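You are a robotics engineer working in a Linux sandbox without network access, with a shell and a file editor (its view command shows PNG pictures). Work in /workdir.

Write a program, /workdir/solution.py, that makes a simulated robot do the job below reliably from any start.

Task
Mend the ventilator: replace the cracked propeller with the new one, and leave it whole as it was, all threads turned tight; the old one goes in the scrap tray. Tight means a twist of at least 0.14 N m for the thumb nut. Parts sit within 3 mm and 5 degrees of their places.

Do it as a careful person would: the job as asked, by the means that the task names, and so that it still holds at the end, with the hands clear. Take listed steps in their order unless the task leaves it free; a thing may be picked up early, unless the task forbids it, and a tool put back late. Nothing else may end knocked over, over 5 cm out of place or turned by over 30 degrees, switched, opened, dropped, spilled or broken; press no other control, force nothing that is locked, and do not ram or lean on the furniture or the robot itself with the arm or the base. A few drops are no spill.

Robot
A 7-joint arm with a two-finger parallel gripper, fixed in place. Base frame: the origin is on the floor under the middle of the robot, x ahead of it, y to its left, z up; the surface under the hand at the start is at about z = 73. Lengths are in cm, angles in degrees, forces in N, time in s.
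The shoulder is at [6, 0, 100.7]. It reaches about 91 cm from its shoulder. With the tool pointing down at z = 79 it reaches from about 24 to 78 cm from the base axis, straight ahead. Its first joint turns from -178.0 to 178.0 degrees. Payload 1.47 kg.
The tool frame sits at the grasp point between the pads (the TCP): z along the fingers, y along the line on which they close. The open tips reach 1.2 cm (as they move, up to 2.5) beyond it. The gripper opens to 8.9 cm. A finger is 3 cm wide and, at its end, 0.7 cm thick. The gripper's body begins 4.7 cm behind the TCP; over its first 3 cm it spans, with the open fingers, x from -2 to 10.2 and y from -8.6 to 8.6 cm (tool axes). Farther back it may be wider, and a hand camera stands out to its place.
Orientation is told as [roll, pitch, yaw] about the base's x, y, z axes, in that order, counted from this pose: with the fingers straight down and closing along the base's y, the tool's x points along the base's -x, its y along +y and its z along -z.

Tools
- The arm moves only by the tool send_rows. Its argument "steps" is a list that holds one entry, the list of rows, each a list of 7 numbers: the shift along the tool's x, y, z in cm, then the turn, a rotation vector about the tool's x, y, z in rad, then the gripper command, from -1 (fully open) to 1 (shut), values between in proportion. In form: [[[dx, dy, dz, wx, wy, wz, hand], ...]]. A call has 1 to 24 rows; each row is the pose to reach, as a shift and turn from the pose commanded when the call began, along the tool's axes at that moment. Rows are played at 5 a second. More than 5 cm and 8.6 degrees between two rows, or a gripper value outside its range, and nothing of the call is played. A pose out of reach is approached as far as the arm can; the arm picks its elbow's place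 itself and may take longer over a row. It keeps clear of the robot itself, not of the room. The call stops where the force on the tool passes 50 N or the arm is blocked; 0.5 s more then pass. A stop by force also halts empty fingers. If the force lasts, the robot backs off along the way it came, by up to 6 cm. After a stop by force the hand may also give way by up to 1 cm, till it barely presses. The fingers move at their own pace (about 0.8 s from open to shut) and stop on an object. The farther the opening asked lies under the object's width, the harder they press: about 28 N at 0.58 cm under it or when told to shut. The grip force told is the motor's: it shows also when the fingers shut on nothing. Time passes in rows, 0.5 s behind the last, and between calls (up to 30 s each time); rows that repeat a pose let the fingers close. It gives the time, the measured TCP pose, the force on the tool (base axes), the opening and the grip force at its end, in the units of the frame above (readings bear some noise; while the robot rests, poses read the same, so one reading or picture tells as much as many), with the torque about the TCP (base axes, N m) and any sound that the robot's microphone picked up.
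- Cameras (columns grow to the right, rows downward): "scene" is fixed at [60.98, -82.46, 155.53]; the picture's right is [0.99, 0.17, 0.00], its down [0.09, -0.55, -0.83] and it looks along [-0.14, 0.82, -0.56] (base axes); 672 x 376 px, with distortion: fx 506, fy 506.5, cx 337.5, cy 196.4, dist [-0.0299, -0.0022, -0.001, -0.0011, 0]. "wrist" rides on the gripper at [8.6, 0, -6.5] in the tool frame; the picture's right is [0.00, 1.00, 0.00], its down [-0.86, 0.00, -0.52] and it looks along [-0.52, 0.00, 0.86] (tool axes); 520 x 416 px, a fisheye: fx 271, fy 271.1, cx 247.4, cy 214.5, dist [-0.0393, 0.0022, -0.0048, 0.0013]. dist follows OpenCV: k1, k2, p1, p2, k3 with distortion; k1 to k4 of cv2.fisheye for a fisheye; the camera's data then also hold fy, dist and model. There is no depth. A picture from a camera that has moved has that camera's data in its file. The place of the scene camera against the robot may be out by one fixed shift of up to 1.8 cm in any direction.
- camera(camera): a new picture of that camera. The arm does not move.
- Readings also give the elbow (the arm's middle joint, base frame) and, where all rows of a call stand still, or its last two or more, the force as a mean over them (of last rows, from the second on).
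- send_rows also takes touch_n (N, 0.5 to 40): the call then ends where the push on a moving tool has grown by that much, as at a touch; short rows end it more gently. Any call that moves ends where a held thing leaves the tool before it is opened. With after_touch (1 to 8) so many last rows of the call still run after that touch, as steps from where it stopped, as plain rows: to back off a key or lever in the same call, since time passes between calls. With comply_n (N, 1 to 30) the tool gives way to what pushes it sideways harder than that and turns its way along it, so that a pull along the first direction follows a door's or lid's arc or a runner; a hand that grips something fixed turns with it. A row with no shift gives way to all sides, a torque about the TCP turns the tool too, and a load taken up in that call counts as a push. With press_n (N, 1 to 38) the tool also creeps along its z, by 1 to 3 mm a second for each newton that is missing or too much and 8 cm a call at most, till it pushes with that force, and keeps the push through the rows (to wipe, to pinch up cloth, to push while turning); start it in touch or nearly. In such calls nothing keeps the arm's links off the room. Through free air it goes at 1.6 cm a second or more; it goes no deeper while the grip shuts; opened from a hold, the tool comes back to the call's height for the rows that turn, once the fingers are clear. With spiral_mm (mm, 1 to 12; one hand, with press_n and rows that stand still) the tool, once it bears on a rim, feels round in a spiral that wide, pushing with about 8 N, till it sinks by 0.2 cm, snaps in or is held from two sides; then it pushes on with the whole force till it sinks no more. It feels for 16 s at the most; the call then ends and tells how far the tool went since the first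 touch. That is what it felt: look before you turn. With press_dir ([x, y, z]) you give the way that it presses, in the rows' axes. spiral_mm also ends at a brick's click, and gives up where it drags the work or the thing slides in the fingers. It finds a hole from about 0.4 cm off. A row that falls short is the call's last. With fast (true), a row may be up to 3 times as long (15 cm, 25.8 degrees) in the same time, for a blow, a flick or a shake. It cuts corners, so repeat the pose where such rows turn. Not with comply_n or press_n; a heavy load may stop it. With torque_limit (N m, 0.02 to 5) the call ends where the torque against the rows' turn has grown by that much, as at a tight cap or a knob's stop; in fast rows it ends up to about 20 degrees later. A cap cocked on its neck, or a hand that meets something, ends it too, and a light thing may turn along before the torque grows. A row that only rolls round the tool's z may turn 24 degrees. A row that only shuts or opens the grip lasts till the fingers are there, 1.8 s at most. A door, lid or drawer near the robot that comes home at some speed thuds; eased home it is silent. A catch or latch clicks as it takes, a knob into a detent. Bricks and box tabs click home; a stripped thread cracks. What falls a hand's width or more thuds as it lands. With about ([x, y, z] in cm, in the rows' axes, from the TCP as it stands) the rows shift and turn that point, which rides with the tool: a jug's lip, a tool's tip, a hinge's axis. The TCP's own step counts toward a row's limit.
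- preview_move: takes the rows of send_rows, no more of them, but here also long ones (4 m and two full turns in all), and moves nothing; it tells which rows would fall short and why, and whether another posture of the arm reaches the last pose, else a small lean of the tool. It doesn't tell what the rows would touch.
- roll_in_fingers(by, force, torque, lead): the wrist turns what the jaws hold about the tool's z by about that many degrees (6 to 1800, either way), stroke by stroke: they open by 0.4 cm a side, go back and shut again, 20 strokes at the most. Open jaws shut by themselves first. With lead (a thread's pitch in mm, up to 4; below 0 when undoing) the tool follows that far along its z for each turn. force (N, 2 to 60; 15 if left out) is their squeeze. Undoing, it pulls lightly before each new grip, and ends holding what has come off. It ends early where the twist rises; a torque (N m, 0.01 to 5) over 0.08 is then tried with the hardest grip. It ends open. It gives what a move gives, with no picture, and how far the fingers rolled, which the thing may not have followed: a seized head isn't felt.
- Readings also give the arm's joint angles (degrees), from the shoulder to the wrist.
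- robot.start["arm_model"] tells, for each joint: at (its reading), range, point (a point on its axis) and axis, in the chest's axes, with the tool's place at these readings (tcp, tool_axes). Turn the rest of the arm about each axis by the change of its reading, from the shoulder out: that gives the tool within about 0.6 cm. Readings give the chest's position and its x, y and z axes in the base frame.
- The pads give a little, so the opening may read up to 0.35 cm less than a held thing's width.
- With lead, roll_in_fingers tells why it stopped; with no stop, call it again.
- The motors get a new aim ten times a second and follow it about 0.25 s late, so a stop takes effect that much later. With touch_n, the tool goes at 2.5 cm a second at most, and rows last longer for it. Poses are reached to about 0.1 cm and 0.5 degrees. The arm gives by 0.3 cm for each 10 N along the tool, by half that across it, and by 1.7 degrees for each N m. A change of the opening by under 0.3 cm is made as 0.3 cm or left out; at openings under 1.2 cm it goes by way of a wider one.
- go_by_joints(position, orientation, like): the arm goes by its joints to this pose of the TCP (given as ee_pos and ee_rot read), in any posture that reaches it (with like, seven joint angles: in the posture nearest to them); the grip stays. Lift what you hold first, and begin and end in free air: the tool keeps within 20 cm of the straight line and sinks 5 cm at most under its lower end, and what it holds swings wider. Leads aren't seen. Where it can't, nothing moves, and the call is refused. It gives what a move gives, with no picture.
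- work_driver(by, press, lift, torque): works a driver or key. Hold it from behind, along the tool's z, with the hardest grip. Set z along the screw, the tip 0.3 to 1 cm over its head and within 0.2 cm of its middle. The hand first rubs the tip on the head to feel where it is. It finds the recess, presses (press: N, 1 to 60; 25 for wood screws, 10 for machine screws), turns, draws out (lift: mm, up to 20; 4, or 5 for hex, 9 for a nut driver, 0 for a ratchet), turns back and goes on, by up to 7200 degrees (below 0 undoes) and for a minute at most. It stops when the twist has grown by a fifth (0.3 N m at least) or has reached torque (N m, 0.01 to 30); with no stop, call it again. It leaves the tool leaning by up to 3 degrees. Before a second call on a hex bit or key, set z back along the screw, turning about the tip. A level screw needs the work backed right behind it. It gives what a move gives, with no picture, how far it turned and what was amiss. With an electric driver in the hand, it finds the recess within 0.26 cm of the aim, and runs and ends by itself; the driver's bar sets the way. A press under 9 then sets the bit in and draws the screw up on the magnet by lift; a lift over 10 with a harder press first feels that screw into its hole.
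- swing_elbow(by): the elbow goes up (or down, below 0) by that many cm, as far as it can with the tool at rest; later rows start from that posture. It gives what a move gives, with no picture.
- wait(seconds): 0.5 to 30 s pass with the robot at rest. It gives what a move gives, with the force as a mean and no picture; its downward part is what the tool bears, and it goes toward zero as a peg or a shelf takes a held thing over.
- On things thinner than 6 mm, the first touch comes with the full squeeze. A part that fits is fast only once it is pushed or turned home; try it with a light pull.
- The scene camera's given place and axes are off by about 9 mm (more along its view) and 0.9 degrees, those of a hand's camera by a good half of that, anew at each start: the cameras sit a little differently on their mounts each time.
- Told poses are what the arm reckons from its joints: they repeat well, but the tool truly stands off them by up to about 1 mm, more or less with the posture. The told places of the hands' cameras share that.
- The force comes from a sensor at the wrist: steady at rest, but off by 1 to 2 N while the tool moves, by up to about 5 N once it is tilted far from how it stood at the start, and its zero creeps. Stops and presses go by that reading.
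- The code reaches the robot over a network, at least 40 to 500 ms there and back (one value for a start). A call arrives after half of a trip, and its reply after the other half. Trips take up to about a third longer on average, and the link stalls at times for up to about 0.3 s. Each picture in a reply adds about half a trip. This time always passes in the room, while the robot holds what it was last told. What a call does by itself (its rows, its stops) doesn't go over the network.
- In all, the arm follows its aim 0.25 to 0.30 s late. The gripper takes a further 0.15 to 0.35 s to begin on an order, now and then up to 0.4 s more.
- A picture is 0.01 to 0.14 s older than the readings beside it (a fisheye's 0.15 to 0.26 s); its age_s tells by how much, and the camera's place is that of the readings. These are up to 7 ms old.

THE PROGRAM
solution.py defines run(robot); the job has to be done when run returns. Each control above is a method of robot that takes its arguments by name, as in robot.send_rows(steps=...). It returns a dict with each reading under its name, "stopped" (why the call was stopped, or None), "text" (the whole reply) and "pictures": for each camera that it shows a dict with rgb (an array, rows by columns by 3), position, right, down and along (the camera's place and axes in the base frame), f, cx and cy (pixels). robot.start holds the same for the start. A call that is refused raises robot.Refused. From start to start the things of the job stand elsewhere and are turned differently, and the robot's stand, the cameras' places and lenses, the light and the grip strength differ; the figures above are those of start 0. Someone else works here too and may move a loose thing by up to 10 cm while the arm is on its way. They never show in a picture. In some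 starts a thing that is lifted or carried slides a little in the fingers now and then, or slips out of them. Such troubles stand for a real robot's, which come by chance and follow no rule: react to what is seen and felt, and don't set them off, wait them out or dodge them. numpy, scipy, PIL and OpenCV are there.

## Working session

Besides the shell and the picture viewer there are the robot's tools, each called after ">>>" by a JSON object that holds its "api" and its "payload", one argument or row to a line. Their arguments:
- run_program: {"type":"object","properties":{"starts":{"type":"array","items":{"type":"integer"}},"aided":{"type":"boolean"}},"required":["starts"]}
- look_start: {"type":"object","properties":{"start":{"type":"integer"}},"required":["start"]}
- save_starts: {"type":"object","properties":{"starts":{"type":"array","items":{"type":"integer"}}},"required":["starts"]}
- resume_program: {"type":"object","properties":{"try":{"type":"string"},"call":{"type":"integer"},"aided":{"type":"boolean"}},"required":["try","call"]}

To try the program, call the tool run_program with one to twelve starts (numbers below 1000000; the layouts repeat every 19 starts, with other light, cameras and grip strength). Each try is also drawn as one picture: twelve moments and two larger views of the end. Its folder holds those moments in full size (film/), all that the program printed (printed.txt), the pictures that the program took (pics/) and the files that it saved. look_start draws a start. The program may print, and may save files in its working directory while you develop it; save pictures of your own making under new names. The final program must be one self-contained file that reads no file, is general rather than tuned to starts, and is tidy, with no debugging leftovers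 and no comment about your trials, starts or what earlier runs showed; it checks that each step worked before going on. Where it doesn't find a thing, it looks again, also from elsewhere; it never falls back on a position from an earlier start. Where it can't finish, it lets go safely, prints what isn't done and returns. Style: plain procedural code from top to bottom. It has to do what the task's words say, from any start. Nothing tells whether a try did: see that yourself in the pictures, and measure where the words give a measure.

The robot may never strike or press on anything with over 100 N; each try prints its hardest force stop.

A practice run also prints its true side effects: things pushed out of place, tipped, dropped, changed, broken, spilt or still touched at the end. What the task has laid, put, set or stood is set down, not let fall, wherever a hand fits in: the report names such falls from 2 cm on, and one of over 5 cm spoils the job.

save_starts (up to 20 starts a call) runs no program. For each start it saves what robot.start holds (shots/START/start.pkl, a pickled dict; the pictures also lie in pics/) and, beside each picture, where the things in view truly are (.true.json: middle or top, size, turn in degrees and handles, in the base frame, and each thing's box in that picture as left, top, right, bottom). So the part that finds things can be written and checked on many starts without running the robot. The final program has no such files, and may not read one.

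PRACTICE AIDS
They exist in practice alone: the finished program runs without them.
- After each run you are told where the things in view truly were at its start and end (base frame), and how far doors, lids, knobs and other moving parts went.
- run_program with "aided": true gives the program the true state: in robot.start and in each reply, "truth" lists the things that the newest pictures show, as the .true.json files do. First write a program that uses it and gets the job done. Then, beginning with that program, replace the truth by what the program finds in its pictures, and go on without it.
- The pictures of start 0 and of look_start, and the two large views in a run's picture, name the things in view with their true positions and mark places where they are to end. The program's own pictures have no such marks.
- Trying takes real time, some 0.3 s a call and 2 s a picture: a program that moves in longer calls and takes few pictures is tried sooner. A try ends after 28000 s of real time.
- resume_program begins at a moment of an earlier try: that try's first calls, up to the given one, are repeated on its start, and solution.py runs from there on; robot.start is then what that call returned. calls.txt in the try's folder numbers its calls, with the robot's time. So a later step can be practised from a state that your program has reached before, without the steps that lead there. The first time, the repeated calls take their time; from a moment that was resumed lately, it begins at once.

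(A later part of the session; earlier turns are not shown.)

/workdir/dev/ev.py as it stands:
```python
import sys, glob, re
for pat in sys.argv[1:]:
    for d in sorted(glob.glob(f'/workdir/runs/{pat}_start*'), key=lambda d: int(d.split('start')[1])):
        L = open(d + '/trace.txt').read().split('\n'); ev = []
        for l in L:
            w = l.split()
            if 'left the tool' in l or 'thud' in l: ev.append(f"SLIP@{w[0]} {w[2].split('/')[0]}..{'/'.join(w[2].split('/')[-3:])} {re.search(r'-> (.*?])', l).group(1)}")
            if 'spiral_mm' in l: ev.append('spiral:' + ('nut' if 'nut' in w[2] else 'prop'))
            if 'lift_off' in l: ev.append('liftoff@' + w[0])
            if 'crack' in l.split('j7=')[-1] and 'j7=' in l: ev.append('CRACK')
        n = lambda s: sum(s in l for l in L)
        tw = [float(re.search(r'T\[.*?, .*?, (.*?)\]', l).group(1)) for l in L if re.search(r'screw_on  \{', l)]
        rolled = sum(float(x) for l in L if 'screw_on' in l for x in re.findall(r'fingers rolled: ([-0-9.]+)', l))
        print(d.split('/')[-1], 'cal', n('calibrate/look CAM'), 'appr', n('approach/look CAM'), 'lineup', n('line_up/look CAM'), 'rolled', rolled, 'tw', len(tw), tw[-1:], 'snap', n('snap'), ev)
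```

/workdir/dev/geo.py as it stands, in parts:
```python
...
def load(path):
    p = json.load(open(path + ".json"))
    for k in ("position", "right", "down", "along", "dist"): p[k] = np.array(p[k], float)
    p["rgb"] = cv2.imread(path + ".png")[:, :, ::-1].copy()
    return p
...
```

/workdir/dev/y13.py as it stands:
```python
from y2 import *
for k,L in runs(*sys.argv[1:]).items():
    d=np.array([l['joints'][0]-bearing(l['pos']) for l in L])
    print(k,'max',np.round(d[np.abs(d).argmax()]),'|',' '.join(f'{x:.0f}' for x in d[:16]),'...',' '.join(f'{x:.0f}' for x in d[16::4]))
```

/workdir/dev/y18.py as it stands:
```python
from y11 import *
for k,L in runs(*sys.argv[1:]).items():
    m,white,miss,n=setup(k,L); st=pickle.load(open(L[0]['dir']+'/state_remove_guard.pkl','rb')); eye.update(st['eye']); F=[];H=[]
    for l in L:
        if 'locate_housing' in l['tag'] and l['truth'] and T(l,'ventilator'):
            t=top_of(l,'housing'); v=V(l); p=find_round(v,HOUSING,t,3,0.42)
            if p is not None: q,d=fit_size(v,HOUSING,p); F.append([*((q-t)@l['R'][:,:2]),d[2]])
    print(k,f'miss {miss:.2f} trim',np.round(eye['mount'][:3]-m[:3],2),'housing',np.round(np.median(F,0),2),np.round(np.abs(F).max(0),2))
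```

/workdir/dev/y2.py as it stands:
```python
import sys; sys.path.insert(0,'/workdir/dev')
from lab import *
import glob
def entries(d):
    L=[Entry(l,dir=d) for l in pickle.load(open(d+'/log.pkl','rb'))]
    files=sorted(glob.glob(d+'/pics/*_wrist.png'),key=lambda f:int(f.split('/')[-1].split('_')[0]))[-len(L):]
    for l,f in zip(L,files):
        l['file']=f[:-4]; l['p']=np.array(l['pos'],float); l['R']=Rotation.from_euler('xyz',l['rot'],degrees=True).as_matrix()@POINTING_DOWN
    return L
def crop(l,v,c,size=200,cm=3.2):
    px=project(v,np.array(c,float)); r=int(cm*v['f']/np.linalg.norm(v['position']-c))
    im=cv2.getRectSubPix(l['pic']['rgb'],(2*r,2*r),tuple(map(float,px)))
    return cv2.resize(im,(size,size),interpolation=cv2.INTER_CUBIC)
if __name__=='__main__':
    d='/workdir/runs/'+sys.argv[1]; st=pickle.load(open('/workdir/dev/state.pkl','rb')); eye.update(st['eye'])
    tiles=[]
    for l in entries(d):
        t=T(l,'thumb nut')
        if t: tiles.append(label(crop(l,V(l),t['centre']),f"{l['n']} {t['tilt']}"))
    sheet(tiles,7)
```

View /workdir/runs/038_start78/film.png

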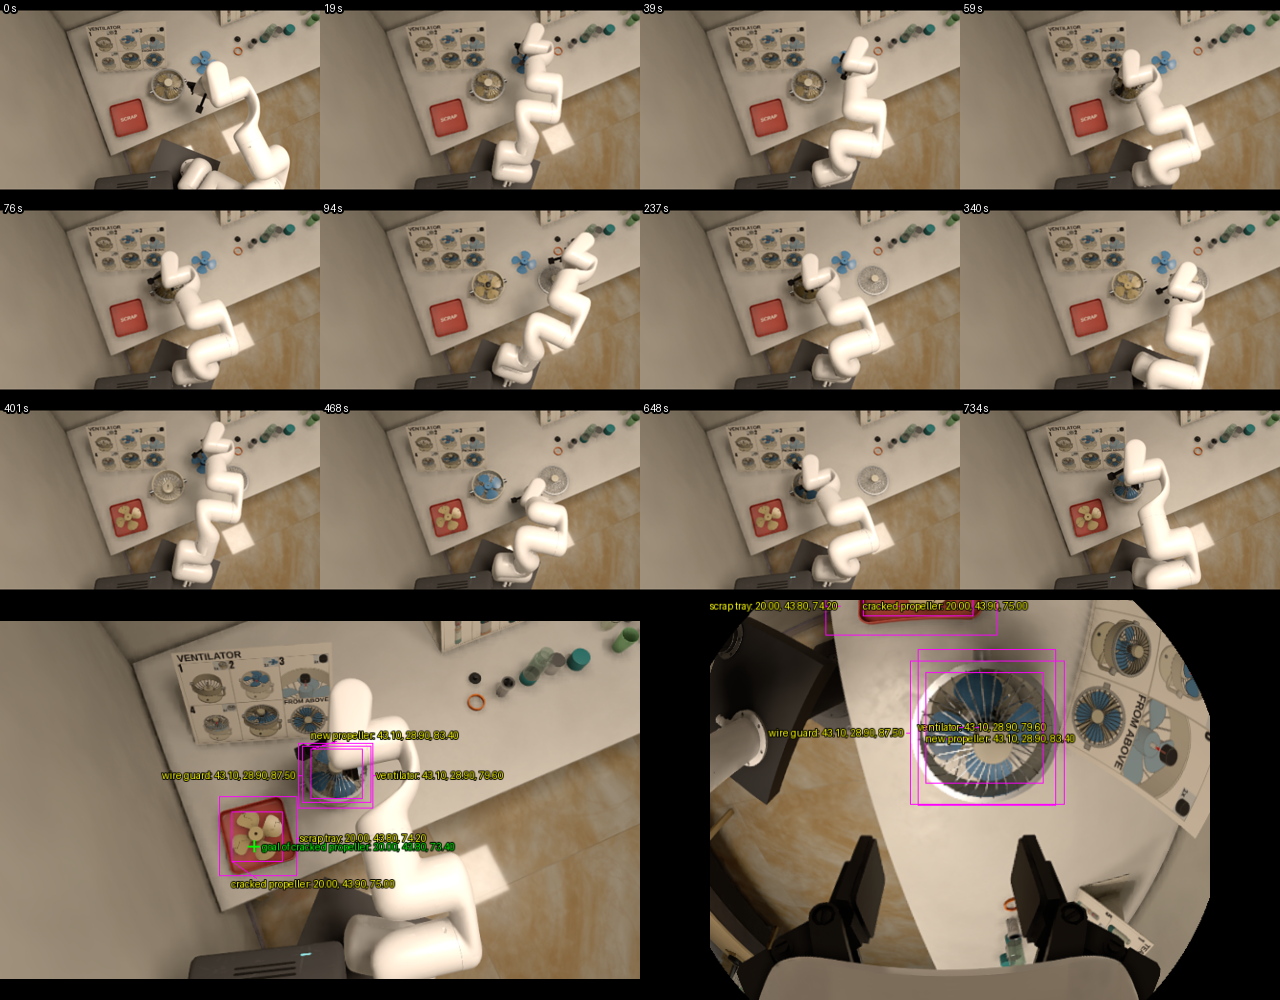

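```bash
cd /workdir; for s in 78 83; do python3 - <<E
import pickle
for l in pickle.load(open('/workdir/runs/038_start$s/log.pkl','rb')):
    t=[t for t in l['truth'] if t['name']=='wire guard']
    if t and ('guard' in l['tag'] or 'remove_nut' in l['tag']): print(l['n'],l['tag'][-40:],l['rot'][2],l['gap'],t[0]['centre'],t[0]['yaw'])
E
grep -E "remove_guard|put_guard_on" runs/038_start$s/trace.txt | grep -v -e CAM -e "look wait" | sed -e 's/F\[.*g\([0-9]\)/g\1/; s/{.*}//; s/[^ ]*\/\([a-z_]*\/[a-z_]*\) /\1 /' | cut -c1-110 | grep -E "set_fingers|set_down|travel|line_up"; done
```

```text
56 /handle/take/approach/locate/search/look -49.8 6.48 [43.2, 28.9, 87.5] -49.0
78 take/approach/locate_housing/search/look -50.2 4.84 [64.4, -5.1, 75.2] -63.0
80 /handle/take/approach/locate/search/look -50.2 4.84 [64.4, -5.1, 75.2] -63.0
232 /handle/take/approach/locate/search/look -65.1 6.52 [64.4, -5.1, 75.2] -63.0
236 p/put_guard_on/handle/take/approach/look -65.1 6.52 [64.4, -5.1, 75.2] -63.0
239 p/put_guard_on/handle/take/approach/look -64.6 6.52 [64.4, -5.1, 75.2] -63.0
242 p/put_guard_on/handle/take/approach/look -65.1 6.52 [64.4, -5.1, 75.2] -63.0
248 t_guard_on/handle/fit_guard/line_up/look -50.6 4.28 [43.2, 28.8, 90.7] -45.0
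253 t_guard_on/handle/fit_guard/line_up/look -50.8 4.28 [43.1, 28.8, 89.6] -45.0
265 d_on/handle/fit_guard/locate/search/look -50.3 6.48 [43.1, 28.9, 87.5] -44.0
53 t62.6 set_fingers/stay   -> [42.62, 28.36, 94.09] [0.3, -0.1, -6.2] g6.48 e130 j7=-136.2 J[27, 0, 10]b38 
54 t64.7 travel/move   -> [43.12, 28.87, 93.98] [0.0, 0.2, -49.9] g6.48 e130 j7=-92.2 J[27, 2, 10]b38 
57 t66.9 travel/move   -> [43.11, 28.89, 93.99] [-0.1, -0.3, -50.3] g6.48 e130 j7=-91.2 J[28, 2, 11]b38 
60 t72.2 set_fingers/stay   -> [43.09, 28.92, 90.58] [0.1, -0.3, -50.3] g4.32 e129 j7=-90.7 J[28, 4, 11]b38 
68 t82.3 travel/move   -> [64.43, -5.03, 93.84] [0.1, -0.2, -64.7] g4.32 e125 j7=-123.1 J[4, 24, -10]b-5 
69 t83.9 set_down/move   -> [64.4, -5.06, 82.69] [-0.3, 0.0, -65.2] g4.32 e123 j7=-123.4 J[2, 32, -9]b-5 
70 t86.2 set_down/move   -> [64.4, -5.05, 79.46] [0.2, 0.0, -65.2] g4.32 e122 j7=-124.8 J[4, 34, -10]b-5 
71 t88.4 set_down/move   -> [64.37, -5.03, 78.24] [0.1, 0.0, -64.7] g4.32 e122 j7=-125.3 J[3, 36, -9]b-5 stopp
229 t675.8 set_fingers/stay   -> [43.11, 28.95, 93.96] [0.1, -0.2, -120.4] g6.52 e130 j7=-20.9 J[19, 2, 20]b38
230 t679.2 travel/move   -> [64.31, -5.13, 94.09] [-0.2, -0.2, -65.1] g6.52 e126 j7=-118.6 J[-8, 24, 4]b-5 
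233 t682.3 travel/move   -> [64.37, -5.0, 93.98] [0.3, -0.2, -65.1] g6.52 e125 j7=-118.7 J[-8, 23, 4]b-5 
243 t697.1 set_fingers/stay   -> [64.34, -5.0, 78.23] [-0.1, 0.4, -65.1] g4.32 e122 j7=-118.0 J[-9, 36, 4]b-5 
246 t704.2 travel/move   -> [43.12, 28.88, 93.93] [0.2, 0.1, -50.6] g4.28 e130 j7=-90.9 J[13, 2, 25]b38 
249 t707.1 line_up/move   -> [43.06, 29.05, 92.83] [0.0, 0.1, -50.8] g4.28 e130 j7=-90.1 J[13, 3, 25]b38 
250 t708.1 line_up/move   -> [43.11, 28.94, 92.94] [0.0, 0.1, -50.9] g4.28 e130 j7=-90.3 J[13, 3, 25]b38 
251 t709.2 line_up/move   -> [43.01, 28.9, 92.9] [0.0, 0.1, -50.8] g4.28 e130 j7=-90.3 J[13, 3, 25]b38 
261 t728.2 set_fingers/stay   -> [43.01, 28.92, 90.75] [0.9, -0.3, -50.4] g6.48 e130 j7=-89.8 J[14, 4, 25]b38 
58 /handle/take/approach/locate/search/look -49.8 6.48 [46.3, 33.2, 87.5] -46.0
80 take/approach/locate_housing/search/look -50.3 4.8 [67.7, -8.6, 75.2] -63.0
82 /handle/take/approach/locate/search/look -50.3 4.8 [67.7, -8.6, 75.2] -63.0
227 /handle/take/approach/locate/search/look -70.0 6.43 [67.7, -8.6, 75.2] -63.0
231 p/put_guard_on/handle/take/approach/look -70.0 6.43 [67.7, -8.6, 75.2] -63.0
234 p/put_guard_on/handle/take/approach/look -70.0 6.43 [67.7, -8.6, 75.2] -63.0
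237 p/put_guard_on/handle/take/approach/look -70.0 6.43 [67.7, -8.6, 75.2] -63.0
243 t_guard_on/handle/fit_guard/line_up/look -50.3 4.32 [46.3, 33.1, 91.1] -43.0
246 t_guard_on/handle/fit_guard/line_up/look -49.8 4.32 [46.2, 33.2, 89.6] -43.0
258 d_on/handle/fit_guard/locate/search/look -49.8 6.52 [46.2, 33.2, 87.5] -43.0
55 t74.6 set_fingers/stay   -> [46.05, 32.92, 93.95] [-0.1, 0.0, -11.1] g6.48 e128 j7=-129.7 J[41, 11, -1]b39 
56 t76.6 travel/move   -> [46.2, 33.24, 94.05] [-0.1, 0.1, -49.8] g6.48 e128 j7=-91.2 J[43, 11, -4]b40 
59 t79.5 travel/move   -> [46.3, 33.13, 94.06] [-0.1, 0.1, -49.8] g6.48 e128 j7=-91.4 J[43, 11, -4]b39 
62 t85.2 set_fingers/stay   -> [46.24, 33.17, 90.54] [0.4, 0.1, -49.8] g4.32 e128 j7=-91.4 J[42, 13, -3]b40 
70 t98.6 travel/move   -> [67.66, -8.63, 94.07] [-0.2, -0.1, -69.8] g4.28 e123 j7=-124.7 J[7, 33, -21]b-8 
71 t100.4 set_down/move   -> [67.77, -8.59, 82.67] [0.1, 0.1, -70.3] g4.28 e120 j7=-126.5 J[7, 40, -20]b-8 
72 t102.8 set_down/move   -> [67.7, -8.64, 79.5] [0.1, 0.1, -70.3] g4.28 e119 j7=-127.0 J[6, 42, -18]b-8 
73 t105.0 set_down/move   -> [67.76, -8.63, 78.65] [0.0, 0.1, -69.8] g4.28 e119 j7=-127.4 J[6, 43, -18]b-8 sto
224 t682.9 set_fingers/stay   -> [46.23, 33.19, 93.96] [0.0, -0.1, 178.5] g6.43 e128 j7=42.9 J[28, 12, 12]b40 
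225 t686.8 travel/move   -> [67.66, -8.64, 94.14] [0.1, -0.3, -70.0] g6.43 e123 j7=-116.0 J[-12, 31, 6]b-8 
228 t689.7 travel/move   -> [67.71, -8.57, 94.02] [-0.1, 0.2, -70.0] g6.43 e123 j7=-116.1 J[-12, 32, 6]b-8 
238 t706.1 set_fingers/stay   -> [67.68, -8.56, 78.23] [0.0, -0.2, -70.0] g4.32 e119 j7=-114.8 J[-12, 42, 6]b-
241 t714.0 travel/move   -> [46.22, 33.17, 94.13] [0.0, 0.1, -50.2] g4.32 e128 j7=-85.8 J[14, 12, 27]b40 
244 t717.6 line_up/move   -> [46.18, 33.24, 92.58] [0.0, 0.1, -49.8] g4.32 e128 j7=-85.7 J[14, 13, 27]b40 
254 t738.5 set_fingers/stay   -> [46.18, 33.21, 90.48] [0.8, -0.2, -49.9] g6.52 e128 j7=-84.8 J[14, 14, 27]b40
```

```bash
cd /workdir; python3 - <<'E'
import pickle,glob
out=[]
for d in sorted(glob.glob('runs/0[23][3468]_start*')):
    try: L=pickle.load(open(d+'/log.pkl','rb'))
    except: continue
    g=[(t['yaw'],t['centre'][2]) for l in L for t in (l['truth'] or []) if t['name']=='wire guard']
    if len(g)>5 and g[-1][1]>87 and any(z<80 for _,z in g): out.append((d[5:],round((g[-1][0]-g[0][0]+180)%360-180)))
print([o[1] for o in out]); print([o for o in out if abs(o[1])>3])
E
python3 - <<'E'
import json,glob
f=sorted(glob.glob('/workdir/shots/*/pics/*wrist*.true.json')+glob.glob('/workdir/shots/*/*.true.json'))[0]; print(f); print(json.dumps(json.load(open(f)))[:1500])
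E
```

```text
[0, 0, 0, -1, -1, -1, 0, -4, 1, 0, 0, 0, -4, 0, 1, -5, -5, 0, 0, 1, -1, 0, 0, 0, 0, -2, 0, -1, 0, 0, 0, 0, 0, 1, -1, 0, 0, 0, 5, 0, 0, 0, 1, 3, 0]
[('023_start51', -4), ('024_start57', -4), ('024_start60', -5), ('024_start61', -5), ('038_start78', 5)]
/workdir/shots/0/pics/000_wrist.true.json
{"time_s": 0.0, "things": [{"name": "ventilator", "centre": [51.2, 29.4, 79.6], "size": [21.6, 17.6, 13.3], "yaw": -76.0, "tilt": 0, "foot_top_z": [73.0, 86.3], "box": [290, 158, 409, 274]}, {"name": "new propeller", "centre": [70.1, 5.3, 74.6], "size": [15.3, 15.3, 3.2], "yaw": 91.0, "tilt": 0, "foot_top_z": [73.0, 76.2], "box": [186, 244, 254, 293]}, {"name": "thumb nut", "centre": [51.2, 29.4, 86.1], "size": [3.0, 3.0, 2.1], "yaw": -76.0, "tilt": 0, "foot_top_z": [85.0, 87.1], "box": [350, 222, 367, 236]}, {"name": "wire guard", "centre": [51.2, 29.4, 87.5], "size": [18.4, 18.4, 4.4], "yaw": -76.0, "tilt": 0, "foot_top_z": [85.3, 89.7], "box": [302, 175, 409, 279]}, {"name": "cracked propeller", "centre": [51.2, 29.4, 83.4], "size": [15.3, 15.3, 3.2], "yaw": -76.0, "tilt": 0, "foot_top_z": [81.8, 85.0], "box": [311, 185, 393, 257]}, {"name": "scrap", "top": [28.0, 53.3, 73.4], "size": [18.4, 18.4], "yaw": -55.0}]}
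```

>>> {"api": "run_program", "payload": {
  "starts": [85,86,87,88,89,90,91,92,93,94,95,96],
  "aided": true
}}

```text
start 85: the program ran to its end; ended at 730 s after 257 calls; force stops 0; side effects: none; picture: runs/039_start85/film.png
truly, at the start (base frame, cm): ventilator middle [46.9, 45.2, 79.6], turned -57.0 degrees; new propeller middle [66.4, 21.3, 74.6], turned -170.0 degrees; thumb nut middle [46.9, 45.2, 86.1], turned -57.0 degrees; wire guard middle [46.9, 45.2, 87.5], turned -57.0 degrees; cracked propeller middle [46.9, 45.2, 83.4], turned -57.0 degrees; scrap top [17.6, 57.9, 73.4], turned -67.0 degrees
truly, at the end (base frame, cm): ventilator middle [46.9, 45.2, 79.6], turned -57.0 degrees; new propeller middle [46.8, 45.1, 83.4], turned -156.0 degrees; thumb nut middle [46.9, 45.2, 86.1], turned 3.0 degrees; wire guard middle [46.9, 45.2, 87.5], turned -57.0 degrees; cracked propeller middle [17.6, 58.0, 75.0], turned -33.0 degrees; scrap top [17.6, 57.9, 73.4], turned -67.0 degrees
The ventilator is mended.

start 86: the program ran to its end; ended at 686 s after 253 calls; force stops 0; side effects: none; picture: runs/039_start86/film.png
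truly, at the start (base frame, cm): ventilator middle [45.2, 29.0, 79.6], turned -48.0 degrees; new propeller middle [64.5, 12.4, 74.6], turned 80.0 degrees; thumb nut middle [45.2, 29.0, 86.1], turned -48.0 degrees; wire guard middle [45.2, 29.0, 87.5], turned -48.0 degrees; cracked propeller middle [45.2, 29.0, 83.4], turned -48.0 degrees; scrap top [23.3, 44.7, 73.4], turned -27.0 degrees; scrap tray middle [23.3, 44.7, 74.2], turned -27.0 degrees; ventilator leaflet middle [68.4, 52.3, 86.3], turned -29.0 degrees
truly, at the end (base frame, cm): ventilator middle [45.2, 29.0, 79.6], turned -48.0 degrees; new propeller middle [45.2, 29.0, 83.4], turned 36.0 degrees; thumb nut middle [45.2, 29.0, 86.1], turned 14.0 degrees; wire guard middle [45.2, 29.0, 87.5], turned -48.0 degrees; cracked propeller middle [23.3, 44.9, 75.0], turned 44.0 degrees; scrap top [23.3, 44.7, 73.4], turned -27.0 degrees; scrap tray middle [23.3, 44.7, 74.2], turned -27.0 degrees
The ventilator is mended.

start 87: the program ran to its end; ended at 803 s after 265 calls; force stops 0; side effects: none; picture: runs/039_start87/film.png
truly, at the start (base frame, cm): ventilator middle [44.5, 49.6, 79.6], turned -46.0 degrees; new propeller middle [69.0, 28.2, 74.6], turned 47.0 degrees; thumb nut middle [44.5, 49.6, 86.1], turned -46.0 degrees; wire guard middle [44.5, 49.6, 87.5], turned -46.0 degrees; cracked propeller middle [44.5, 49.6, 83.4], turned -46.0 degrees; scrap top [23.0, 67.3, 73.4], turned -15.0 degrees; scrap tray middle [23.0, 67.3, 74.2], turned -15.0 degrees
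truly, at the end (base frame, cm): ventilator middle [44.6, 49.6, 79.6], turned -47.0 degrees; new propeller middle [44.5, 49.5, 83.4], turned 128.0 degrees; thumb nut middle [44.6, 49.6, 86.1], turned -174.0 degrees; wire guard middle [44.6, 49.6, 87.5], turned -47.0 degrees; cracked propeller middle [22.8, 67.4, 75.0], turned 48.0 degrees; scrap top [23.0, 67.3, 73.4], turned -15.0 degrees
The ventilator is mended.

start 88: the program ran to its end; ended at 826 s after 280 calls; force stops 0; side effects: none; picture: runs/039_start88/film.png
truly, at the start (base frame, cm): ventilator middle [44.2, 35.0, 79.6], turned -40.0 degrees; new propeller middle [60.1, 13.1, 74.6], turned 92.0 degrees; thumb nut middle [44.2, 35.0, 86.1], turned -40.0 degrees; wire guard middle [44.2, 35.0, 87.5], turned -40.0 degrees; cracked propeller middle [44.2, 35.0, 83.4], turned -40.0 degrees; scrap top [25.5, 52.1, 73.4], turned -47.0 degrees; scrap tray middle [25.5, 52.1, 74.2], turned -47.0 degrees; ventilator leaflet middle [55.8, 59.9, 86.3], turned -38.0 degrees
truly, at the end (base frame, cm): ventilator middle [44.2, 35.0, 79.6], turned -40.0 degrees; new propeller middle [44.2, 35.0, 83.4], turned 41.0 degrees; thumb nut middle [44.2, 35.0, 86.1], turned 28.0 degrees; wire guard middle [44.2, 35.0, 87.5], turned -34.0 degrees; cracked propeller middle [25.5, 52.2, 75.0], turned 43.0 degrees; scrap top [25.5, 52.1, 73.4], turned -47.0 degrees; scrap tray middle [25.5, 52.1, 74.2], turned -47.0 degrees
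The guard is not in the fingers; looking for it.
The ventilator is mended.

start 89: the program ran to its end; ended at 797 s after 254 calls; force stops 0; side effects: none; picture: runs/039_start89/film.png
truly, at the start (base frame, cm): ventilator middle [41.8, 44.5, 79.6], turned -43.0 degrees; new propeller middle [59.4, 26.8, 74.6], turned 75.0 degrees; thumb nut middle [41.8, 44.5, 86.1], turned -43.0 degrees; wire guard middle [41.8, 44.5, 87.5], turned -43.0 degrees; cracked propeller middle [41.8, 44.5, 83.4], turned -43.0 degrees; scrap top [24.4, 64.1, 73.4], turned -66.0 degrees
truly, at the end (base frame, cm): ventilator middle [41.8, 44.5, 79.6], turned -44.0 degrees; new propeller middle [41.8, 44.6, 83.4], turned 41.0 degrees; thumb nut middle [41.8, 44.5, 86.1], turned -168.0 degrees; wire guard middle [41.8, 44.5, 87.5], turned -47.0 degrees; cracked propeller middle [24.4, 64.3, 75.0], turned 46.0 degrees; scrap top [24.4, 64.1, 73.4], turned -66.0 degrees
The ventilator is mended.

start 90: the program ran to its end; ended at 712 s after 262 calls; force stops 0; side effects: none; picture: runs/039_start90/film.png
truly, at the start (base frame, cm): ventilator middle [46.6, 31.3, 79.6], turned -24.0 degrees; new propeller middle [68.4, 6.8, 74.6], turned -139.0 degrees; thumb nut middle [46.6, 31.3, 86.1], turned -24.0 degrees; wire guard middle [46.6, 31.3, 87.5], turned -24.0 degrees; cracked propeller middle [46.6, 31.3, 83.4], turned -24.0 degrees; scrap top [29.1, 54.5, 73.4], turned -49.0 degrees; scrap tray middle [29.1, 54.5, 74.2], turned -49.0 degrees
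truly, at the end (base frame, cm): ventilator middle [46.6, 31.3, 79.6], turned -24.0 degrees; new propeller middle [46.5, 31.3, 83.4], turned -125.0 degrees; wire guard middle [46.6, 31.3, 87.5], turned -24.0 degrees; cracked propeller middle [29.1, 54.5, 75.0], turned 32.0 degrees; scrap top [29.1, 54.5, 73.4], turned -49.0 degrees
The ventilator is mended.

start 91: the program ran to its end; ended at 762 s after 262 calls; force stops 0; side effects: none; picture: runs/039_start91/film.png
truly, at the start (base frame, cm): ventilator middle [43.9, 36.0, 79.6], turned -46.0 degrees; new propeller middle [55.3, 11.1, 74.6], turned -117.0 degrees; thumb nut middle [43.9, 36.0, 86.1], turned -46.0 degrees; wire guard middle [43.9, 36.0, 87.5], turned -46.0 degrees; cracked propeller middle [43.9, 36.0, 83.4], turned -46.0 degrees; scrap top [21.9, 46.7, 73.4], turned -48.0 degrees
truly, at the end (base frame, cm): ventilator middle [43.9, 36.0, 79.6], turned -46.0 degrees; new propeller middle [43.9, 36.0, 83.4], turned -141.0 degrees; thumb nut middle [43.9, 36.0, 86.1], turned -167.0 degrees; wire guard middle [43.9, 36.0, 87.5], turned -46.0 degrees; cracked propeller middle [21.8, 46.7, 75.0], turned 44.0 degrees; scrap top [21.9, 46.7, 73.4], turned -48.0 degrees; scrap tray middle [21.9, 46.7, 74.2], turned -48.0 degrees
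The ventilator is mended.

start 92: the program ran to its end; ended at 710 s after 258 calls; force stops 0; side effects: none; picture: runs/039_start92/film.png
truly, at the start (base frame, cm): ventilator middle [38.5, 39.5, 79.6], turned -57.0 degrees; new propeller middle [52.3, 19.0, 74.6], turned 126.0 degrees; thumb nut middle [38.5, 39.5, 86.1], turned -57.0 degrees; wire guard middle [38.5, 39.5, 87.5], turned -57.0 degrees; cracked propeller middle [38.5, 39.5, 83.4], turned -57.0 degrees; scrap top [22.9, 61.0, 73.4], turned -46.0 degrees
truly, at the end (base frame, cm): ventilator middle [38.5, 39.5, 79.6], turned -57.0 degrees; new propeller middle [38.4, 39.5, 83.4], turned 111.0 degrees; thumb nut middle [38.5, 39.5, 86.1], turned 7.0 degrees; wire guard middle [38.5, 39.5, 87.5], turned -57.0 degrees; cracked propeller middle [22.9, 61.2, 75.0], turned -43.0 degrees; scrap top [22.9, 61.0, 73.4], turned -46.0 degrees
The ventilator is mended.

start 93: the program ran to its end; ended at 745 s after 298 calls; force stops 0; side effects: none; picture: runs/039_start93/film.png
truly, at the start (base frame, cm): ventilator middle [52.3, 51.3, 79.6], turned -31.0 degrees; new propeller middle [74.7, 34.3, 74.6], turned 88.0 degrees; thumb nut middle [52.3, 51.3, 86.1], turned -31.0 degrees; wire guard middle [52.3, 51.3, 87.5], turned -31.0 degrees; cracked propeller middle [52.3, 51.3, 83.4], turned -31.0 degrees; scrap top [23.4, 57.9, 73.4], turned -52.0 degrees; scrap tray middle [23.4, 57.9, 74.2], turned -52.0 degrees
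truly, at the end (base frame, cm): ventilator middle [52.3, 51.3, 79.6], turned -31.0 degrees; new propeller middle [52.2, 51.4, 83.4], turned 51.0 degrees; thumb nut middle [52.3, 51.3, 86.1], turned 11.0 degrees; wire guard middle [52.3, 51.3, 87.5], turned -31.0 degrees; cracked propeller middle [23.1, 57.7, 75.0], turned 49.0 degrees; scrap top [23.4, 57.9, 73.4], turned -52.0 degrees
The ventilator is mended.

start 94: the program ran to its end; ended at 788 s after 302 calls; force stops 0; side effects: none; picture: runs/039_start94/film.png
truly, at the start (base frame, cm): ventilator middle [54.2, 47.9, 79.6], turned -33.0 degrees; new propeller middle [69.1, 24.6, 74.6], turned 38.0 degrees; thumb nut middle [54.2, 47.9, 86.1], turned -33.0 degrees; wire guard middle [54.2, 47.9, 87.5], turned -33.0 degrees; cracked propeller middle [54.2, 47.9, 83.4], turned -33.0 degrees; scrap top [28.3, 58.9, 73.4], turned -64.0 degrees
truly, at the end (base frame, cm): ventilator middle [54.2, 47.9, 79.6], turned -33.0 degrees; new propeller middle [54.2, 47.9, 83.4], turned -37.0 degrees; thumb nut middle [54.2, 47.9, 86.1], turned 29.0 degrees; wire guard middle [54.2, 47.9, 87.5], turned -33.0 degrees; cracked propeller middle [28.3, 59.0, 75.0], turned 42.0 degrees; scrap top [28.3, 58.9, 73.4], turned -64.0 degrees
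The ventilator is mended.

start 95: the program ran to its end; ended at 710 s after 257 calls; force stops 0; side effects: none; picture: runs/039_start95/film.png
truly, at the start (base frame, cm): ventilator middle [51.2, 29.4, 79.6], turned -76.0 degrees; new propeller middle [70.1, 5.3, 74.6], turned 91.0 degrees; thumb nut middle [51.2, 29.4, 86.1], turned -76.0 degrees; wire guard middle [51.2, 29.4, 87.5], turned -76.0 degrees; cracked propeller middle [51.2, 29.4, 83.4], turned -76.0 degrees; scrap top [28.0, 53.3, 73.4], turned -55.0 degrees; scrap tray middle [28.0, 53.3, 74.2], turned -55.0 degrees
truly, at the end (base frame, cm): ventilator middle [51.2, 29.3, 79.6], turned -76.0 degrees; new propeller middle [51.2, 29.2, 83.4], turned 100.0 degrees; thumb nut middle [51.2, 29.3, 86.1], turned -14.0 degrees; wire guard middle [51.2, 29.3, 87.5], turned -76.0 degrees; cracked propeller middle [27.6, 53.1, 75.0], turned -48.0 degrees; scrap top [28.0, 53.3, 73.4], turned -55.0 degrees
The ventilator is mended.

start 96: the program ran to its end; ended at 712 s after 280 calls; force stops 0; side effects: none; picture: runs/039_start96/film.png
truly, at the start (base frame, cm): ventilator middle [50.2, 24.9, 79.6], turned -47.0 degrees; new propeller middle [76.8, 13.0, 74.6], turned -132.0 degrees; thumb nut middle [50.2, 24.9, 86.1], turned -47.0 degrees; wire guard middle [50.2, 24.9, 87.5], turned -47.0 degrees; cracked propeller middle [50.2, 24.9, 83.4], turned -47.0 degrees; scrap top [25.2, 43.2, 73.4], turned -42.0 degrees; scrap tray middle [25.2, 43.2, 74.2], turned -42.0 degrees; ventilator leaflet middle [62.0, 51.5, 86.3], turned -62.0 degrees
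truly, at the end (base frame, cm): ventilator middle [50.1, 24.8, 79.6], turned -47.0 degrees; new propeller middle [50.1, 24.8, 83.4], turned -143.0 degrees; thumb nut middle [50.1, 24.8, 86.1], turned 18.0 degrees; wire guard middle [50.1, 24.8, 87.5], turned -47.0 degrees; cracked propeller middle [25.0, 43.3, 75.0], turned 39.0 degrees; scrap top [25.2, 43.2, 73.4], turned -42.0 degrees
The ventilator is mended.
```

```bash
cd /workdir; python3 dev/ev.py 039 | cut -c1-220; python3 dev/y13.py 039 | cut -c1-40 | tr '\n' ' '; echo; grep CAM runs/039_start90/trace.txt | tail -1 | cut -c1-260; cd dev; python3 y18.py 038 039
```

```text
039_start85 cal 10 appr 9 lineup 6 rolled 2122.0 tw 1 [0.25] snap 1 []
039_start86 cal 10 appr 9 lineup 6 rolled 2161.0 tw 2 [0.24] snap 1 []
039_start87 cal 10 appr 11 lineup 6 rolled 2122.0 tw 3 [0.24] snap 1 []
039_start88 cal 10 appr 12 lineup 6 rolled 2113.0 tw 1 [0.23] snap 1 ['SLIP@238 put_guard_on..line_up/travel/move [52.78, 18.98, 94.04]']
039_start89 cal 10 appr 9 lineup 6 rolled 2113.0 tw 1 [0.23] snap 1 []
039_start90 cal 10 appr 9 lineup 6 rolled 2113.0 tw 3 [0.21] snap 1 []
039_start91 cal 10 appr 9 lineup 6 rolled 2113.0 tw 4 [0.24] snap 1 []
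039_start92 cal 10 appr 9 lineup 6 rolled 2161.0 tw 3 [0.24] snap 1 []
039_start93 cal 10 appr 14 lineup 6 rolled 2114.0 tw 5 [0.23] snap 1 []
039_start94 cal 10 appr 14 lineup 7 rolled 2161.0 tw 3 [0.42] snap 1 []
039_start95 cal 10 appr 9 lineup 6 rolled 2161.0 tw 1 [0.19] snap 1 []
039_start96 cal 10 appr 12 lineup 6 rolled 2112.0 tw 2 [0.27] snap 1 []
039_start85 max -24.0 | -0 2 2 3 14 10 1 039_start86 max -45.0 | 1 4 4 3 16 26 26 039_start87 max 22.0 | -0 1 1 2 10 15 11 039_start88 max 32.0 | 1 3 3 2 16 22 27  039_start89 max -27.0 | -0 -2 -2 -1 12 1 039_start90 max 18.0 | 5 6 6 5 17 16 8 8 039_start91 max 40.0 | 0 -23 4 4 3 12 25 039_start92 max 31.0 | 1 5 5 4 13 25 30  039_start93 max 25.0 | -1 1 1 -0 6 12 15 039_start94 max 21.0 | -1 1 0 2 10 15 12 039_start95 max -28.0 | 4 -18 4 3 3 14 1 039_start96 max -47.0 | 2 1 1 1 8 12 16  
261 step/put_guard_on/handle/fit_guard/locate/search/look CAM ventilator [46.6, 31.3, 79.6] -24.0 0; new [46.5, 31.3, 83.4] -125.0 0; thumb [46.6, 31.3, 86.1] -144.0 0; wire [46.6, 31.3, 87.5] -24.0 0; cracked [29.1, 54.5, 75.0] 32.0 0; ventilator [63.5, 59.5,
038_start52 miss 0.43 trim [ 0.   -0.   -0.02] housing [ 0.17 -0.01 -0.05] [0.24 0.17 0.06]
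038_start74 miss 0.48 trim [0.01 0.04 0.18] housing [-0.03 -0.04 -0.07] [0.06 0.06 0.09]
038_start75 miss 0.31 trim [-0.   -0.01 -0.12] housing [-0.06  0.05 -0.02] [0.15 0.11 0.04]
038_start76 miss 0.26 trim [-0.    0.01  0.08] housing [ 0.04 -0.01 -0.02] [0.06 0.05 0.04]
038_start77 miss 0.36 trim [-0.   -0.01 -0.06] housing [-0.03  0.03 -0.01] [0.14 0.21 0.06]
038_start78 miss 0.20 trim [-0.   -0.01 -0.05] housing [ 0.02 -0.05 -0.  ] [0.08 0.06 0.02]
038_start79 miss 0.40 trim [-0.    0.01  0.04] housing [-0.08 -0.06 -0.05] [0.18 0.15 0.08]
038_start80 miss 0.44 trim [ 0.   -0.02 -0.1 ] housing [-0.01  0.06 -0.01] [0.16 0.13 0.04]
038_start81 miss 0.61 trim [-0.   -0.01 -0.06] housing [ 0.04  0.08 -0.05] [0.2  0.15 0.07]
038_start82 miss 0.26 trim [-0.   -0.   -0.01] housing [-0.01  0.01 -0.03] [0.09 0.06 0.04]
038_start83 miss 0.26 trim [-0.   -0.   -0.03] housing [ 0.04 -0.03 -0.04] [0.12 0.04 0.06]
038_start84 miss 0.23 trim [ 0.   -0.   -0.02] housing [ 0.08 -0.03 -0.03] [0.1  0.05 0.07]
039_start85 miss 0.26 trim [0.   0.   0.02] housing [ 0.07 -0.1  -0.05] [0.13 0.13 0.06]
039_start86 miss 0.38 trim [-0.   -0.   -0.02] housing [ 0.04 -0.01 -0.03] [0.11 0.06 0.06]
039_start87 miss 0.28 trim [-0.    0.    0.02] housing [-0.01 -0.02 -0.03] [0.05 0.06 0.05]
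039_start88 miss 0.31 trim [ 0.   -0.01 -0.07] housing [-0.04  0.03  0.01] [0.07 0.1  0.03]
039_start89 miss 0.37 trim [-0.   -0.01 -0.11] housing [ 0.01  0.15 -0.06] [0.27 0.23 0.08]
039_start90 miss 0.25 trim [-0.   -0.   -0.02] housing [-0.02 -0.09 -0.03] [0.15 0.11 0.07]
039_start91 miss 0.30 trim [0.   0.02 0.11] housing [-0.08 -0.04 -0.06] [0.16 0.14 0.09]
039_start92 miss 0.29 trim [-0.    0.01  0.05] housing [ 0.09 -0.02 -0.04] [0.1  0.08 0.08]
039_start93 miss 0.32 trim [0.01 0.02 0.1 ] housing [-0.07  0.04 -0.05] [0.1  0.09 0.06]
039_start94 miss 0.32 trim [-0.   -0.   -0.04] housing [ 0.08 -0.01 -0.04] [0.1  0.04 0.06]
039_start95 miss 0.26 trim [0.   0.   0.03] housing [ 0.11 -0.01 -0.04] [0.13 0.1  0.06]
039_start96 miss 0.31 trim [0.   0.   0.01] housing [-0.02 -0.05 -0.04] [0.11 0.07 0.06]
```

>>> {"api": "run_program", "payload": {
  "starts": [97,98,99,100,101,102,103,104,105,106,107,108],
  "aided": true
}}

```text
start 97: the program ran to its end; ended at 715 s after 258 calls; force stops 0; side effects: none; picture: runs/040_start97/film.png
truly, at the start (base frame, cm): ventilator middle [43.2, 28.9, 79.6], turned -49.0 degrees; new propeller middle [68.7, 15.2, 74.6], turned -94.0 degrees; thumb nut middle [43.2, 28.9, 86.1], turned -49.0 degrees; wire guard middle [43.2, 28.9, 87.5], turned -49.0 degrees; cracked propeller middle [43.2, 28.9, 83.4], turned -49.0 degrees; scrap top [20.0, 43.8, 73.4], turned -52.0 degrees; ventilator leaflet middle [56.6, 57.9, 86.3], turned -64.0 degrees; scrap tray middle [20.0, 43.8, 74.2], turned -52.0 degrees
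truly, at the end (base frame, cm): ventilator middle [43.1, 28.9, 79.6], turned -48.0 degrees; new propeller middle [43.1, 28.8, 83.4], turned -144.0 degrees; thumb nut middle [43.1, 28.9, 86.1], turned 12.0 degrees; wire guard middle [43.1, 28.9, 87.5], turned -48.0 degrees; cracked propeller middle [19.7, 43.8, 75.0], turned 48.0 degrees; scrap top [20.0, 43.8, 73.4], turned -52.0 degrees; scrap tray middle [20.0, 43.8, 74.2], turned -52.0 degrees
The ventilator is mended.

start 98: the program ran to its end; ended at 670 s after 255 calls; force stops 0; side effects: none; picture: runs/040_start98/film.png
truly, at the start (base frame, cm): ventilator middle [53.8, 32.5, 79.6], turned -40.0 degrees; new propeller middle [66.9, 12.0, 74.6], turned 20.0 degrees; thumb nut middle [53.8, 32.5, 86.1], turned -40.0 degrees; wire guard middle [53.8, 32.5, 87.5], turned -40.0 degrees; cracked propeller middle [53.8, 32.5, 83.4], turned -40.0 degrees; scrap top [32.5, 49.3, 73.4], turned -12.0 degrees
truly, at the end (base frame, cm): ventilator middle [53.8, 32.5, 79.6], turned -40.0 degrees; new propeller middle [53.7, 32.5, 83.4], turned -46.0 degrees; thumb nut middle [53.8, 32.5, 86.1], turned 19.0 degrees; wire guard middle [53.8, 32.5, 87.5], turned -44.0 degrees; cracked propeller middle [32.4, 49.3, 75.0], turned 28.0 degrees; scrap top [32.5, 49.3, 73.4], turned -12.0 degrees; scrap tray middle [32.5, 49.3, 74.2], turned -12.0 degrees
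The ventilator is mended.

start 99: the program ran to its end; ended at 694 s after 253 calls; force stops 0; side effects: none; picture: runs/040_start99/film.png
truly, at the start (base frame, cm): ventilator middle [47.6, 36.7, 79.6], turned -71.0 degrees; new propeller middle [68.0, 16.3, 74.6], turned 124.0 degrees; thumb nut middle [47.6, 36.7, 86.1], turned -71.0 degrees; wire guard middle [47.6, 36.7, 87.5], turned -71.0 degrees; cracked propeller middle [47.6, 36.7, 83.4], turned -71.0 degrees; scrap top [23.9, 50.0, 73.4], turned -52.0 degrees; scrap tray middle [23.9, 50.0, 74.2], turned -52.0 degrees
truly, at the end (base frame, cm): ventilator middle [47.6, 36.7, 79.6], turned -71.0 degrees; new propeller middle [47.6, 36.7, 83.4], turned -170.0 degrees; thumb nut middle [47.6, 36.7, 86.1], turned -9.0 degrees; wire guard middle [47.6, 36.7, 87.5], turned -71.0 degrees; cracked propeller middle [23.8, 50.1, 75.0], turned -45.0 degrees; scrap top [23.9, 50.0, 73.4], turned -52.0 degrees; scrap tray middle [23.9, 50.0, 74.2], turned -52.0 degrees
The ventilator is mended.

start 100: the program ran to its end; ended at 708 s after 268 calls; force stops 0; side effects: none; picture: runs/040_start100/film.png
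truly, at the start (base frame, cm): ventilator middle [58.1, 41.6, 79.6], turned -47.0 degrees; new propeller middle [66.8, 8.7, 74.6], turned -34.0 degrees; thumb nut middle [58.1, 41.6, 86.1], turned -47.0 degrees; wire guard middle [58.1, 41.6, 87.5], turned -47.0 degrees; cracked propeller middle [58.1, 41.6, 83.4], turned -47.0 degrees; scrap top [28.5, 47.6, 73.4], turned -31.0 degrees; scrap tray middle [28.5, 47.6, 74.2], turned -31.0 degrees
truly, at the end (base frame, cm): ventilator middle [58.1, 41.6, 79.6], turned -47.0 degrees; new propeller middle [58.1, 41.6, 83.4], turned -54.0 degrees; thumb nut middle [58.1, 41.6, 86.1], turned 13.0 degrees; wire guard middle [58.1, 41.6, 87.5], turned -47.0 degrees; cracked propeller middle [28.6, 47.8, 75.0], turned 39.0 degrees; scrap top [28.5, 47.6, 73.4], turned -31.0 degrees; scrap tray middle [28.5, 47.6, 74.2], turned -31.0 degrees
The ventilator is mended.

start 101: the program ran to its end; ended at 693 s after 253 calls; force stops 0; side effects: none; picture: runs/040_start101/film.png
truly, at the start (base frame, cm): ventilator middle [52.8, 39.4, 79.6], turned -41.0 degrees; new propeller middle [67.0, 20.1, 74.6], turned -141.0 degrees; thumb nut middle [52.8, 39.4, 86.1], turned -41.0 degrees; wire guard middle [52.8, 39.4, 87.5], turned -41.0 degrees; cracked propeller middle [52.8, 39.4, 83.4], turned -41.0 degrees; scrap top [30.5, 59.9, 73.4], turned -55.0 degrees
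truly, at the end (base frame, cm): ventilator middle [52.8, 39.3, 79.6], turned -41.0 degrees; new propeller middle [52.8, 39.4, 83.4], turned -138.0 degrees; thumb nut middle [52.8, 39.3, 86.1], turned 23.0 degrees; wire guard middle [52.8, 39.3, 87.5], turned -40.0 degrees; cracked propeller middle [30.5, 60.1, 75.0], turned 46.0 degrees; scrap top [30.5, 59.9, 73.4], turned -55.0 degrees
The ventilator is mended.

start 102: the program ran to its end; ended at 704 s after 262 calls; force stops 0; side effects: none; picture: runs/040_start102/film.png
truly, at the start (base frame, cm): ventilator middle [46.3, 33.2, 79.6], turned -46.0 degrees; new propeller middle [55.4, 7.7, 74.6], turned -171.0 degrees; thumb nut middle [46.3, 33.2, 86.1], turned -46.0 degrees; wire guard middle [46.3, 33.2, 87.5], turned -46.0 degrees; cracked propeller middle [46.3, 33.2, 83.4], turned -46.0 degrees; scrap top [25.7, 47.8, 73.4], turned -23.0 degrees
truly, at the end (base frame, cm): ventilator middle [46.3, 33.2, 79.6], turned -46.0 degrees; new propeller middle [46.2, 33.2, 83.4], turned 125.0 degrees; thumb nut middle [46.3, 33.2, 86.1], turned 15.0 degrees; wire guard middle [46.3, 33.2, 87.5], turned -46.0 degrees; cracked propeller middle [25.7, 47.8, 75.0], turned 46.0 degrees; scrap top [25.7, 47.9, 73.4], turned -23.0 degrees; scrap tray middle [25.7, 47.9, 74.2], turned -23.0 degrees
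The ventilator is mended.

start 103: the program ran to its end; ended at 749 s after 253 calls; force stops 0; side effects: none; picture: runs/040_start103/film.png
truly, at the start (base frame, cm): ventilator middle [55.9, 41.4, 79.6], turned -43.0 degrees; new propeller middle [69.3, 18.6, 74.6], turned -164.0 degrees; thumb nut middle [55.9, 41.4, 86.1], turned -43.0 degrees; wire guard middle [55.9, 41.4, 87.5], turned -43.0 degrees; cracked propeller middle [55.9, 41.4, 83.4], turned -43.0 degrees; scrap top [32.1, 53.1, 73.4], turned -58.0 degrees; scrap tray middle [32.1, 53.1, 74.2], turned -58.0 degrees
truly, at the end (base frame, cm): ventilator middle [55.9, 41.4, 79.6], turned -43.0 degrees; new propeller middle [55.8, 41.4, 83.4], turned 129.0 degrees; thumb nut middle [55.9, 41.4, 86.1], turned 19.0 degrees; wire guard middle [55.9, 41.4, 87.5], turned -43.0 degrees; cracked propeller middle [32.1, 53.3, 75.0], turned 40.0 degrees; scrap top [32.1, 53.1, 73.4], turned -58.0 degrees; scrap tray middle [32.1, 53.1, 74.2], turned -58.0 degrees
The ventilator is mended.

start 104: the program ran to its end; ended at 771 s after 323 calls; force stops 0; side effects: none; picture: runs/040_start104/film.png
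truly, at the start (base frame, cm): ventilator middle [46.9, 45.2, 79.6], turned -57.0 degrees; new propeller middle [66.4, 21.3, 74.6], turned -170.0 degrees; thumb nut middle [46.9, 45.2, 86.1], turned -57.0 degrees; wire guard middle [46.9, 45.2, 87.5], turned -57.0 degrees; cracked propeller middle [46.9, 45.2, 83.4], turned -57.0 degrees; scrap top [17.6, 57.9, 73.4], turned -67.0 degrees
truly, at the end (base frame, cm): ventilator middle [46.9, 45.2, 79.6], turned -57.0 degrees; new propeller middle [46.8, 45.2, 83.4], turned -156.0 degrees; thumb nut middle [46.9, 45.2, 86.1], turned 3.0 degrees; wire guard middle [46.9, 45.2, 87.5], turned -48.0 degrees; cracked propeller middle [17.6, 58.0, 75.0], turned -33.0 degrees; scrap top [17.6, 57.9, 73.4], turned -67.0 degrees
The new propeller is not in the fingers; looking for it.
The guard is not in the fingers; looking for it.
The ventilator is mended.

start 105: the program ran to its end; ended at 795 s after 251 calls; force stops 0; side effects: none; picture: runs/040_start105/film.png
truly, at the start (base frame, cm): ventilator middle [45.2, 29.0, 79.6], turned -48.0 degrees; new propeller middle [64.5, 12.4, 74.6], turned 80.0 degrees; thumb nut middle [45.2, 29.0, 86.1], turned -48.0 degrees; wire guard middle [45.2, 29.0, 87.5], turned -48.0 degrees; cracked propeller middle [45.2, 29.0, 83.4], turned -48.0 degrees; scrap top [23.3, 44.7, 73.4], turned -27.0 degrees; scrap tray middle [23.3, 44.7, 74.2], turned -27.0 degrees
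truly, at the end (base frame, cm): ventilator middle [45.2, 29.0, 79.6], turned -48.0 degrees; new propeller middle [45.2, 29.0, 83.4], turned 36.0 degrees; thumb nut middle [45.2, 29.0, 86.1], turned 14.0 degrees; wire guard middle [45.2, 29.0, 87.5], turned -48.0 degrees; cracked propeller middle [23.3, 45.0, 75.0], turned 43.0 degrees; scrap top [23.3, 44.7, 73.4], turned -27.0 degrees; scrap tray middle [23.3, 44.7, 74.2], turned -27.0 degrees
The ventilator is mended.

start 106: the program ran to its end; ended at 782 s after 253 calls; force stops 0; side effects: none; picture: runs/040_start106/film.png
truly, at the start (base frame, cm): ventilator middle [44.5, 49.6, 79.6], turned -46.0 degrees; new propeller middle [69.0, 28.2, 74.6], turned 47.0 degrees; thumb nut middle [44.5, 49.6, 86.1], turned -46.0 degrees; wire guard middle [44.5, 49.6, 87.5], turned -46.0 degrees; cracked propeller middle [44.5, 49.6, 83.4], turned -46.0 degrees; scrap top [23.0, 67.3, 73.4], turned -15.0 degrees
truly, at the end (base frame, cm): ventilator middle [44.5, 49.6, 79.6], turned -46.0 degrees; new propeller middle [44.5, 49.6, 83.4], turned 126.0 degrees; thumb nut middle [44.5, 49.6, 86.1], turned 136.0 degrees; wire guard middle [44.5, 49.6, 87.5], turned -47.0 degrees; cracked propeller middle [22.9, 67.3, 75.0], turned 49.0 degrees; scrap top [23.0, 67.3, 73.4], turned -15.0 degrees
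The ventilator is mended.

start 107: the program ran to its end; ended at 710 s after 254 calls; force stops 0; side effects: none; picture: runs/040_start107/film.png
truly, at the start (base frame, cm): ventilator middle [44.2, 35.0, 79.6], turned -40.0 degrees; new propeller middle [60.1, 13.1, 74.6], turned 92.0 degrees; thumb nut middle [44.2, 35.0, 86.1], turned -40.0 degrees; wire guard middle [44.2, 35.0, 87.5], turned -40.0 degrees; cracked propeller middle [44.2, 35.0, 83.4], turned -40.0 degrees; scrap top [25.5, 52.1, 73.4], turned -47.0 degrees; scrap tray middle [25.5, 52.1, 74.2], turned -47.0 degrees; ventilator leaflet middle [55.8, 59.9, 86.3], turned -38.0 degrees
truly, at the end (base frame, cm): ventilator middle [44.2, 35.0, 79.6], turned -40.0 degrees; new propeller middle [44.2, 35.0, 83.4], turned 38.0 degrees; thumb nut middle [44.2, 35.0, 86.1], turned 25.0 degrees; wire guard middle [44.2, 35.0, 87.5], turned -40.0 degrees; cracked propeller middle [25.5, 52.0, 75.0], turned 44.0 degrees; scrap top [25.5, 52.1, 73.4], turned -47.0 degrees; scrap tray middle [25.5, 52.1, 74.2], turned -47.0 degrees
The ventilator is mended.

start 108: the program ran to its end; ended at 730 s after 254 calls; force stops 0; side effects: none; picture: runs/040_start108/film.png
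truly, at the start (base frame, cm): ventilator middle [41.8, 44.5, 79.6], turned -43.0 degrees; new propeller middle [59.4, 26.8, 74.6], turned 75.0 degrees; thumb nut middle [41.8, 44.5, 86.1], turned -43.0 degrees; wire guard middle [41.8, 44.5, 87.5], turned -43.0 degrees; cracked propeller middle [41.8, 44.5, 83.4], turned -43.0 degrees; scrap top [24.4, 64.1, 73.4], turned -66.0 degrees; scrap tray middle [24.4, 64.1, 74.2], turned -66.0 degrees
truly, at the end (base frame, cm): ventilator middle [41.7, 44.5, 79.6], turned -43.0 degrees; new propeller middle [41.7, 44.6, 83.4], turned 130.0 degrees; thumb nut middle [41.7, 44.5, 86.1], turned -164.0 degrees; wire guard middle [41.7, 44.5, 87.5], turned -44.0 degrees; cracked propeller middle [24.3, 64.2, 75.0], turned 49.0 degrees; scrap top [24.4, 64.1, 73.4], turned -66.0 degrees
The ventilator is mended.
```

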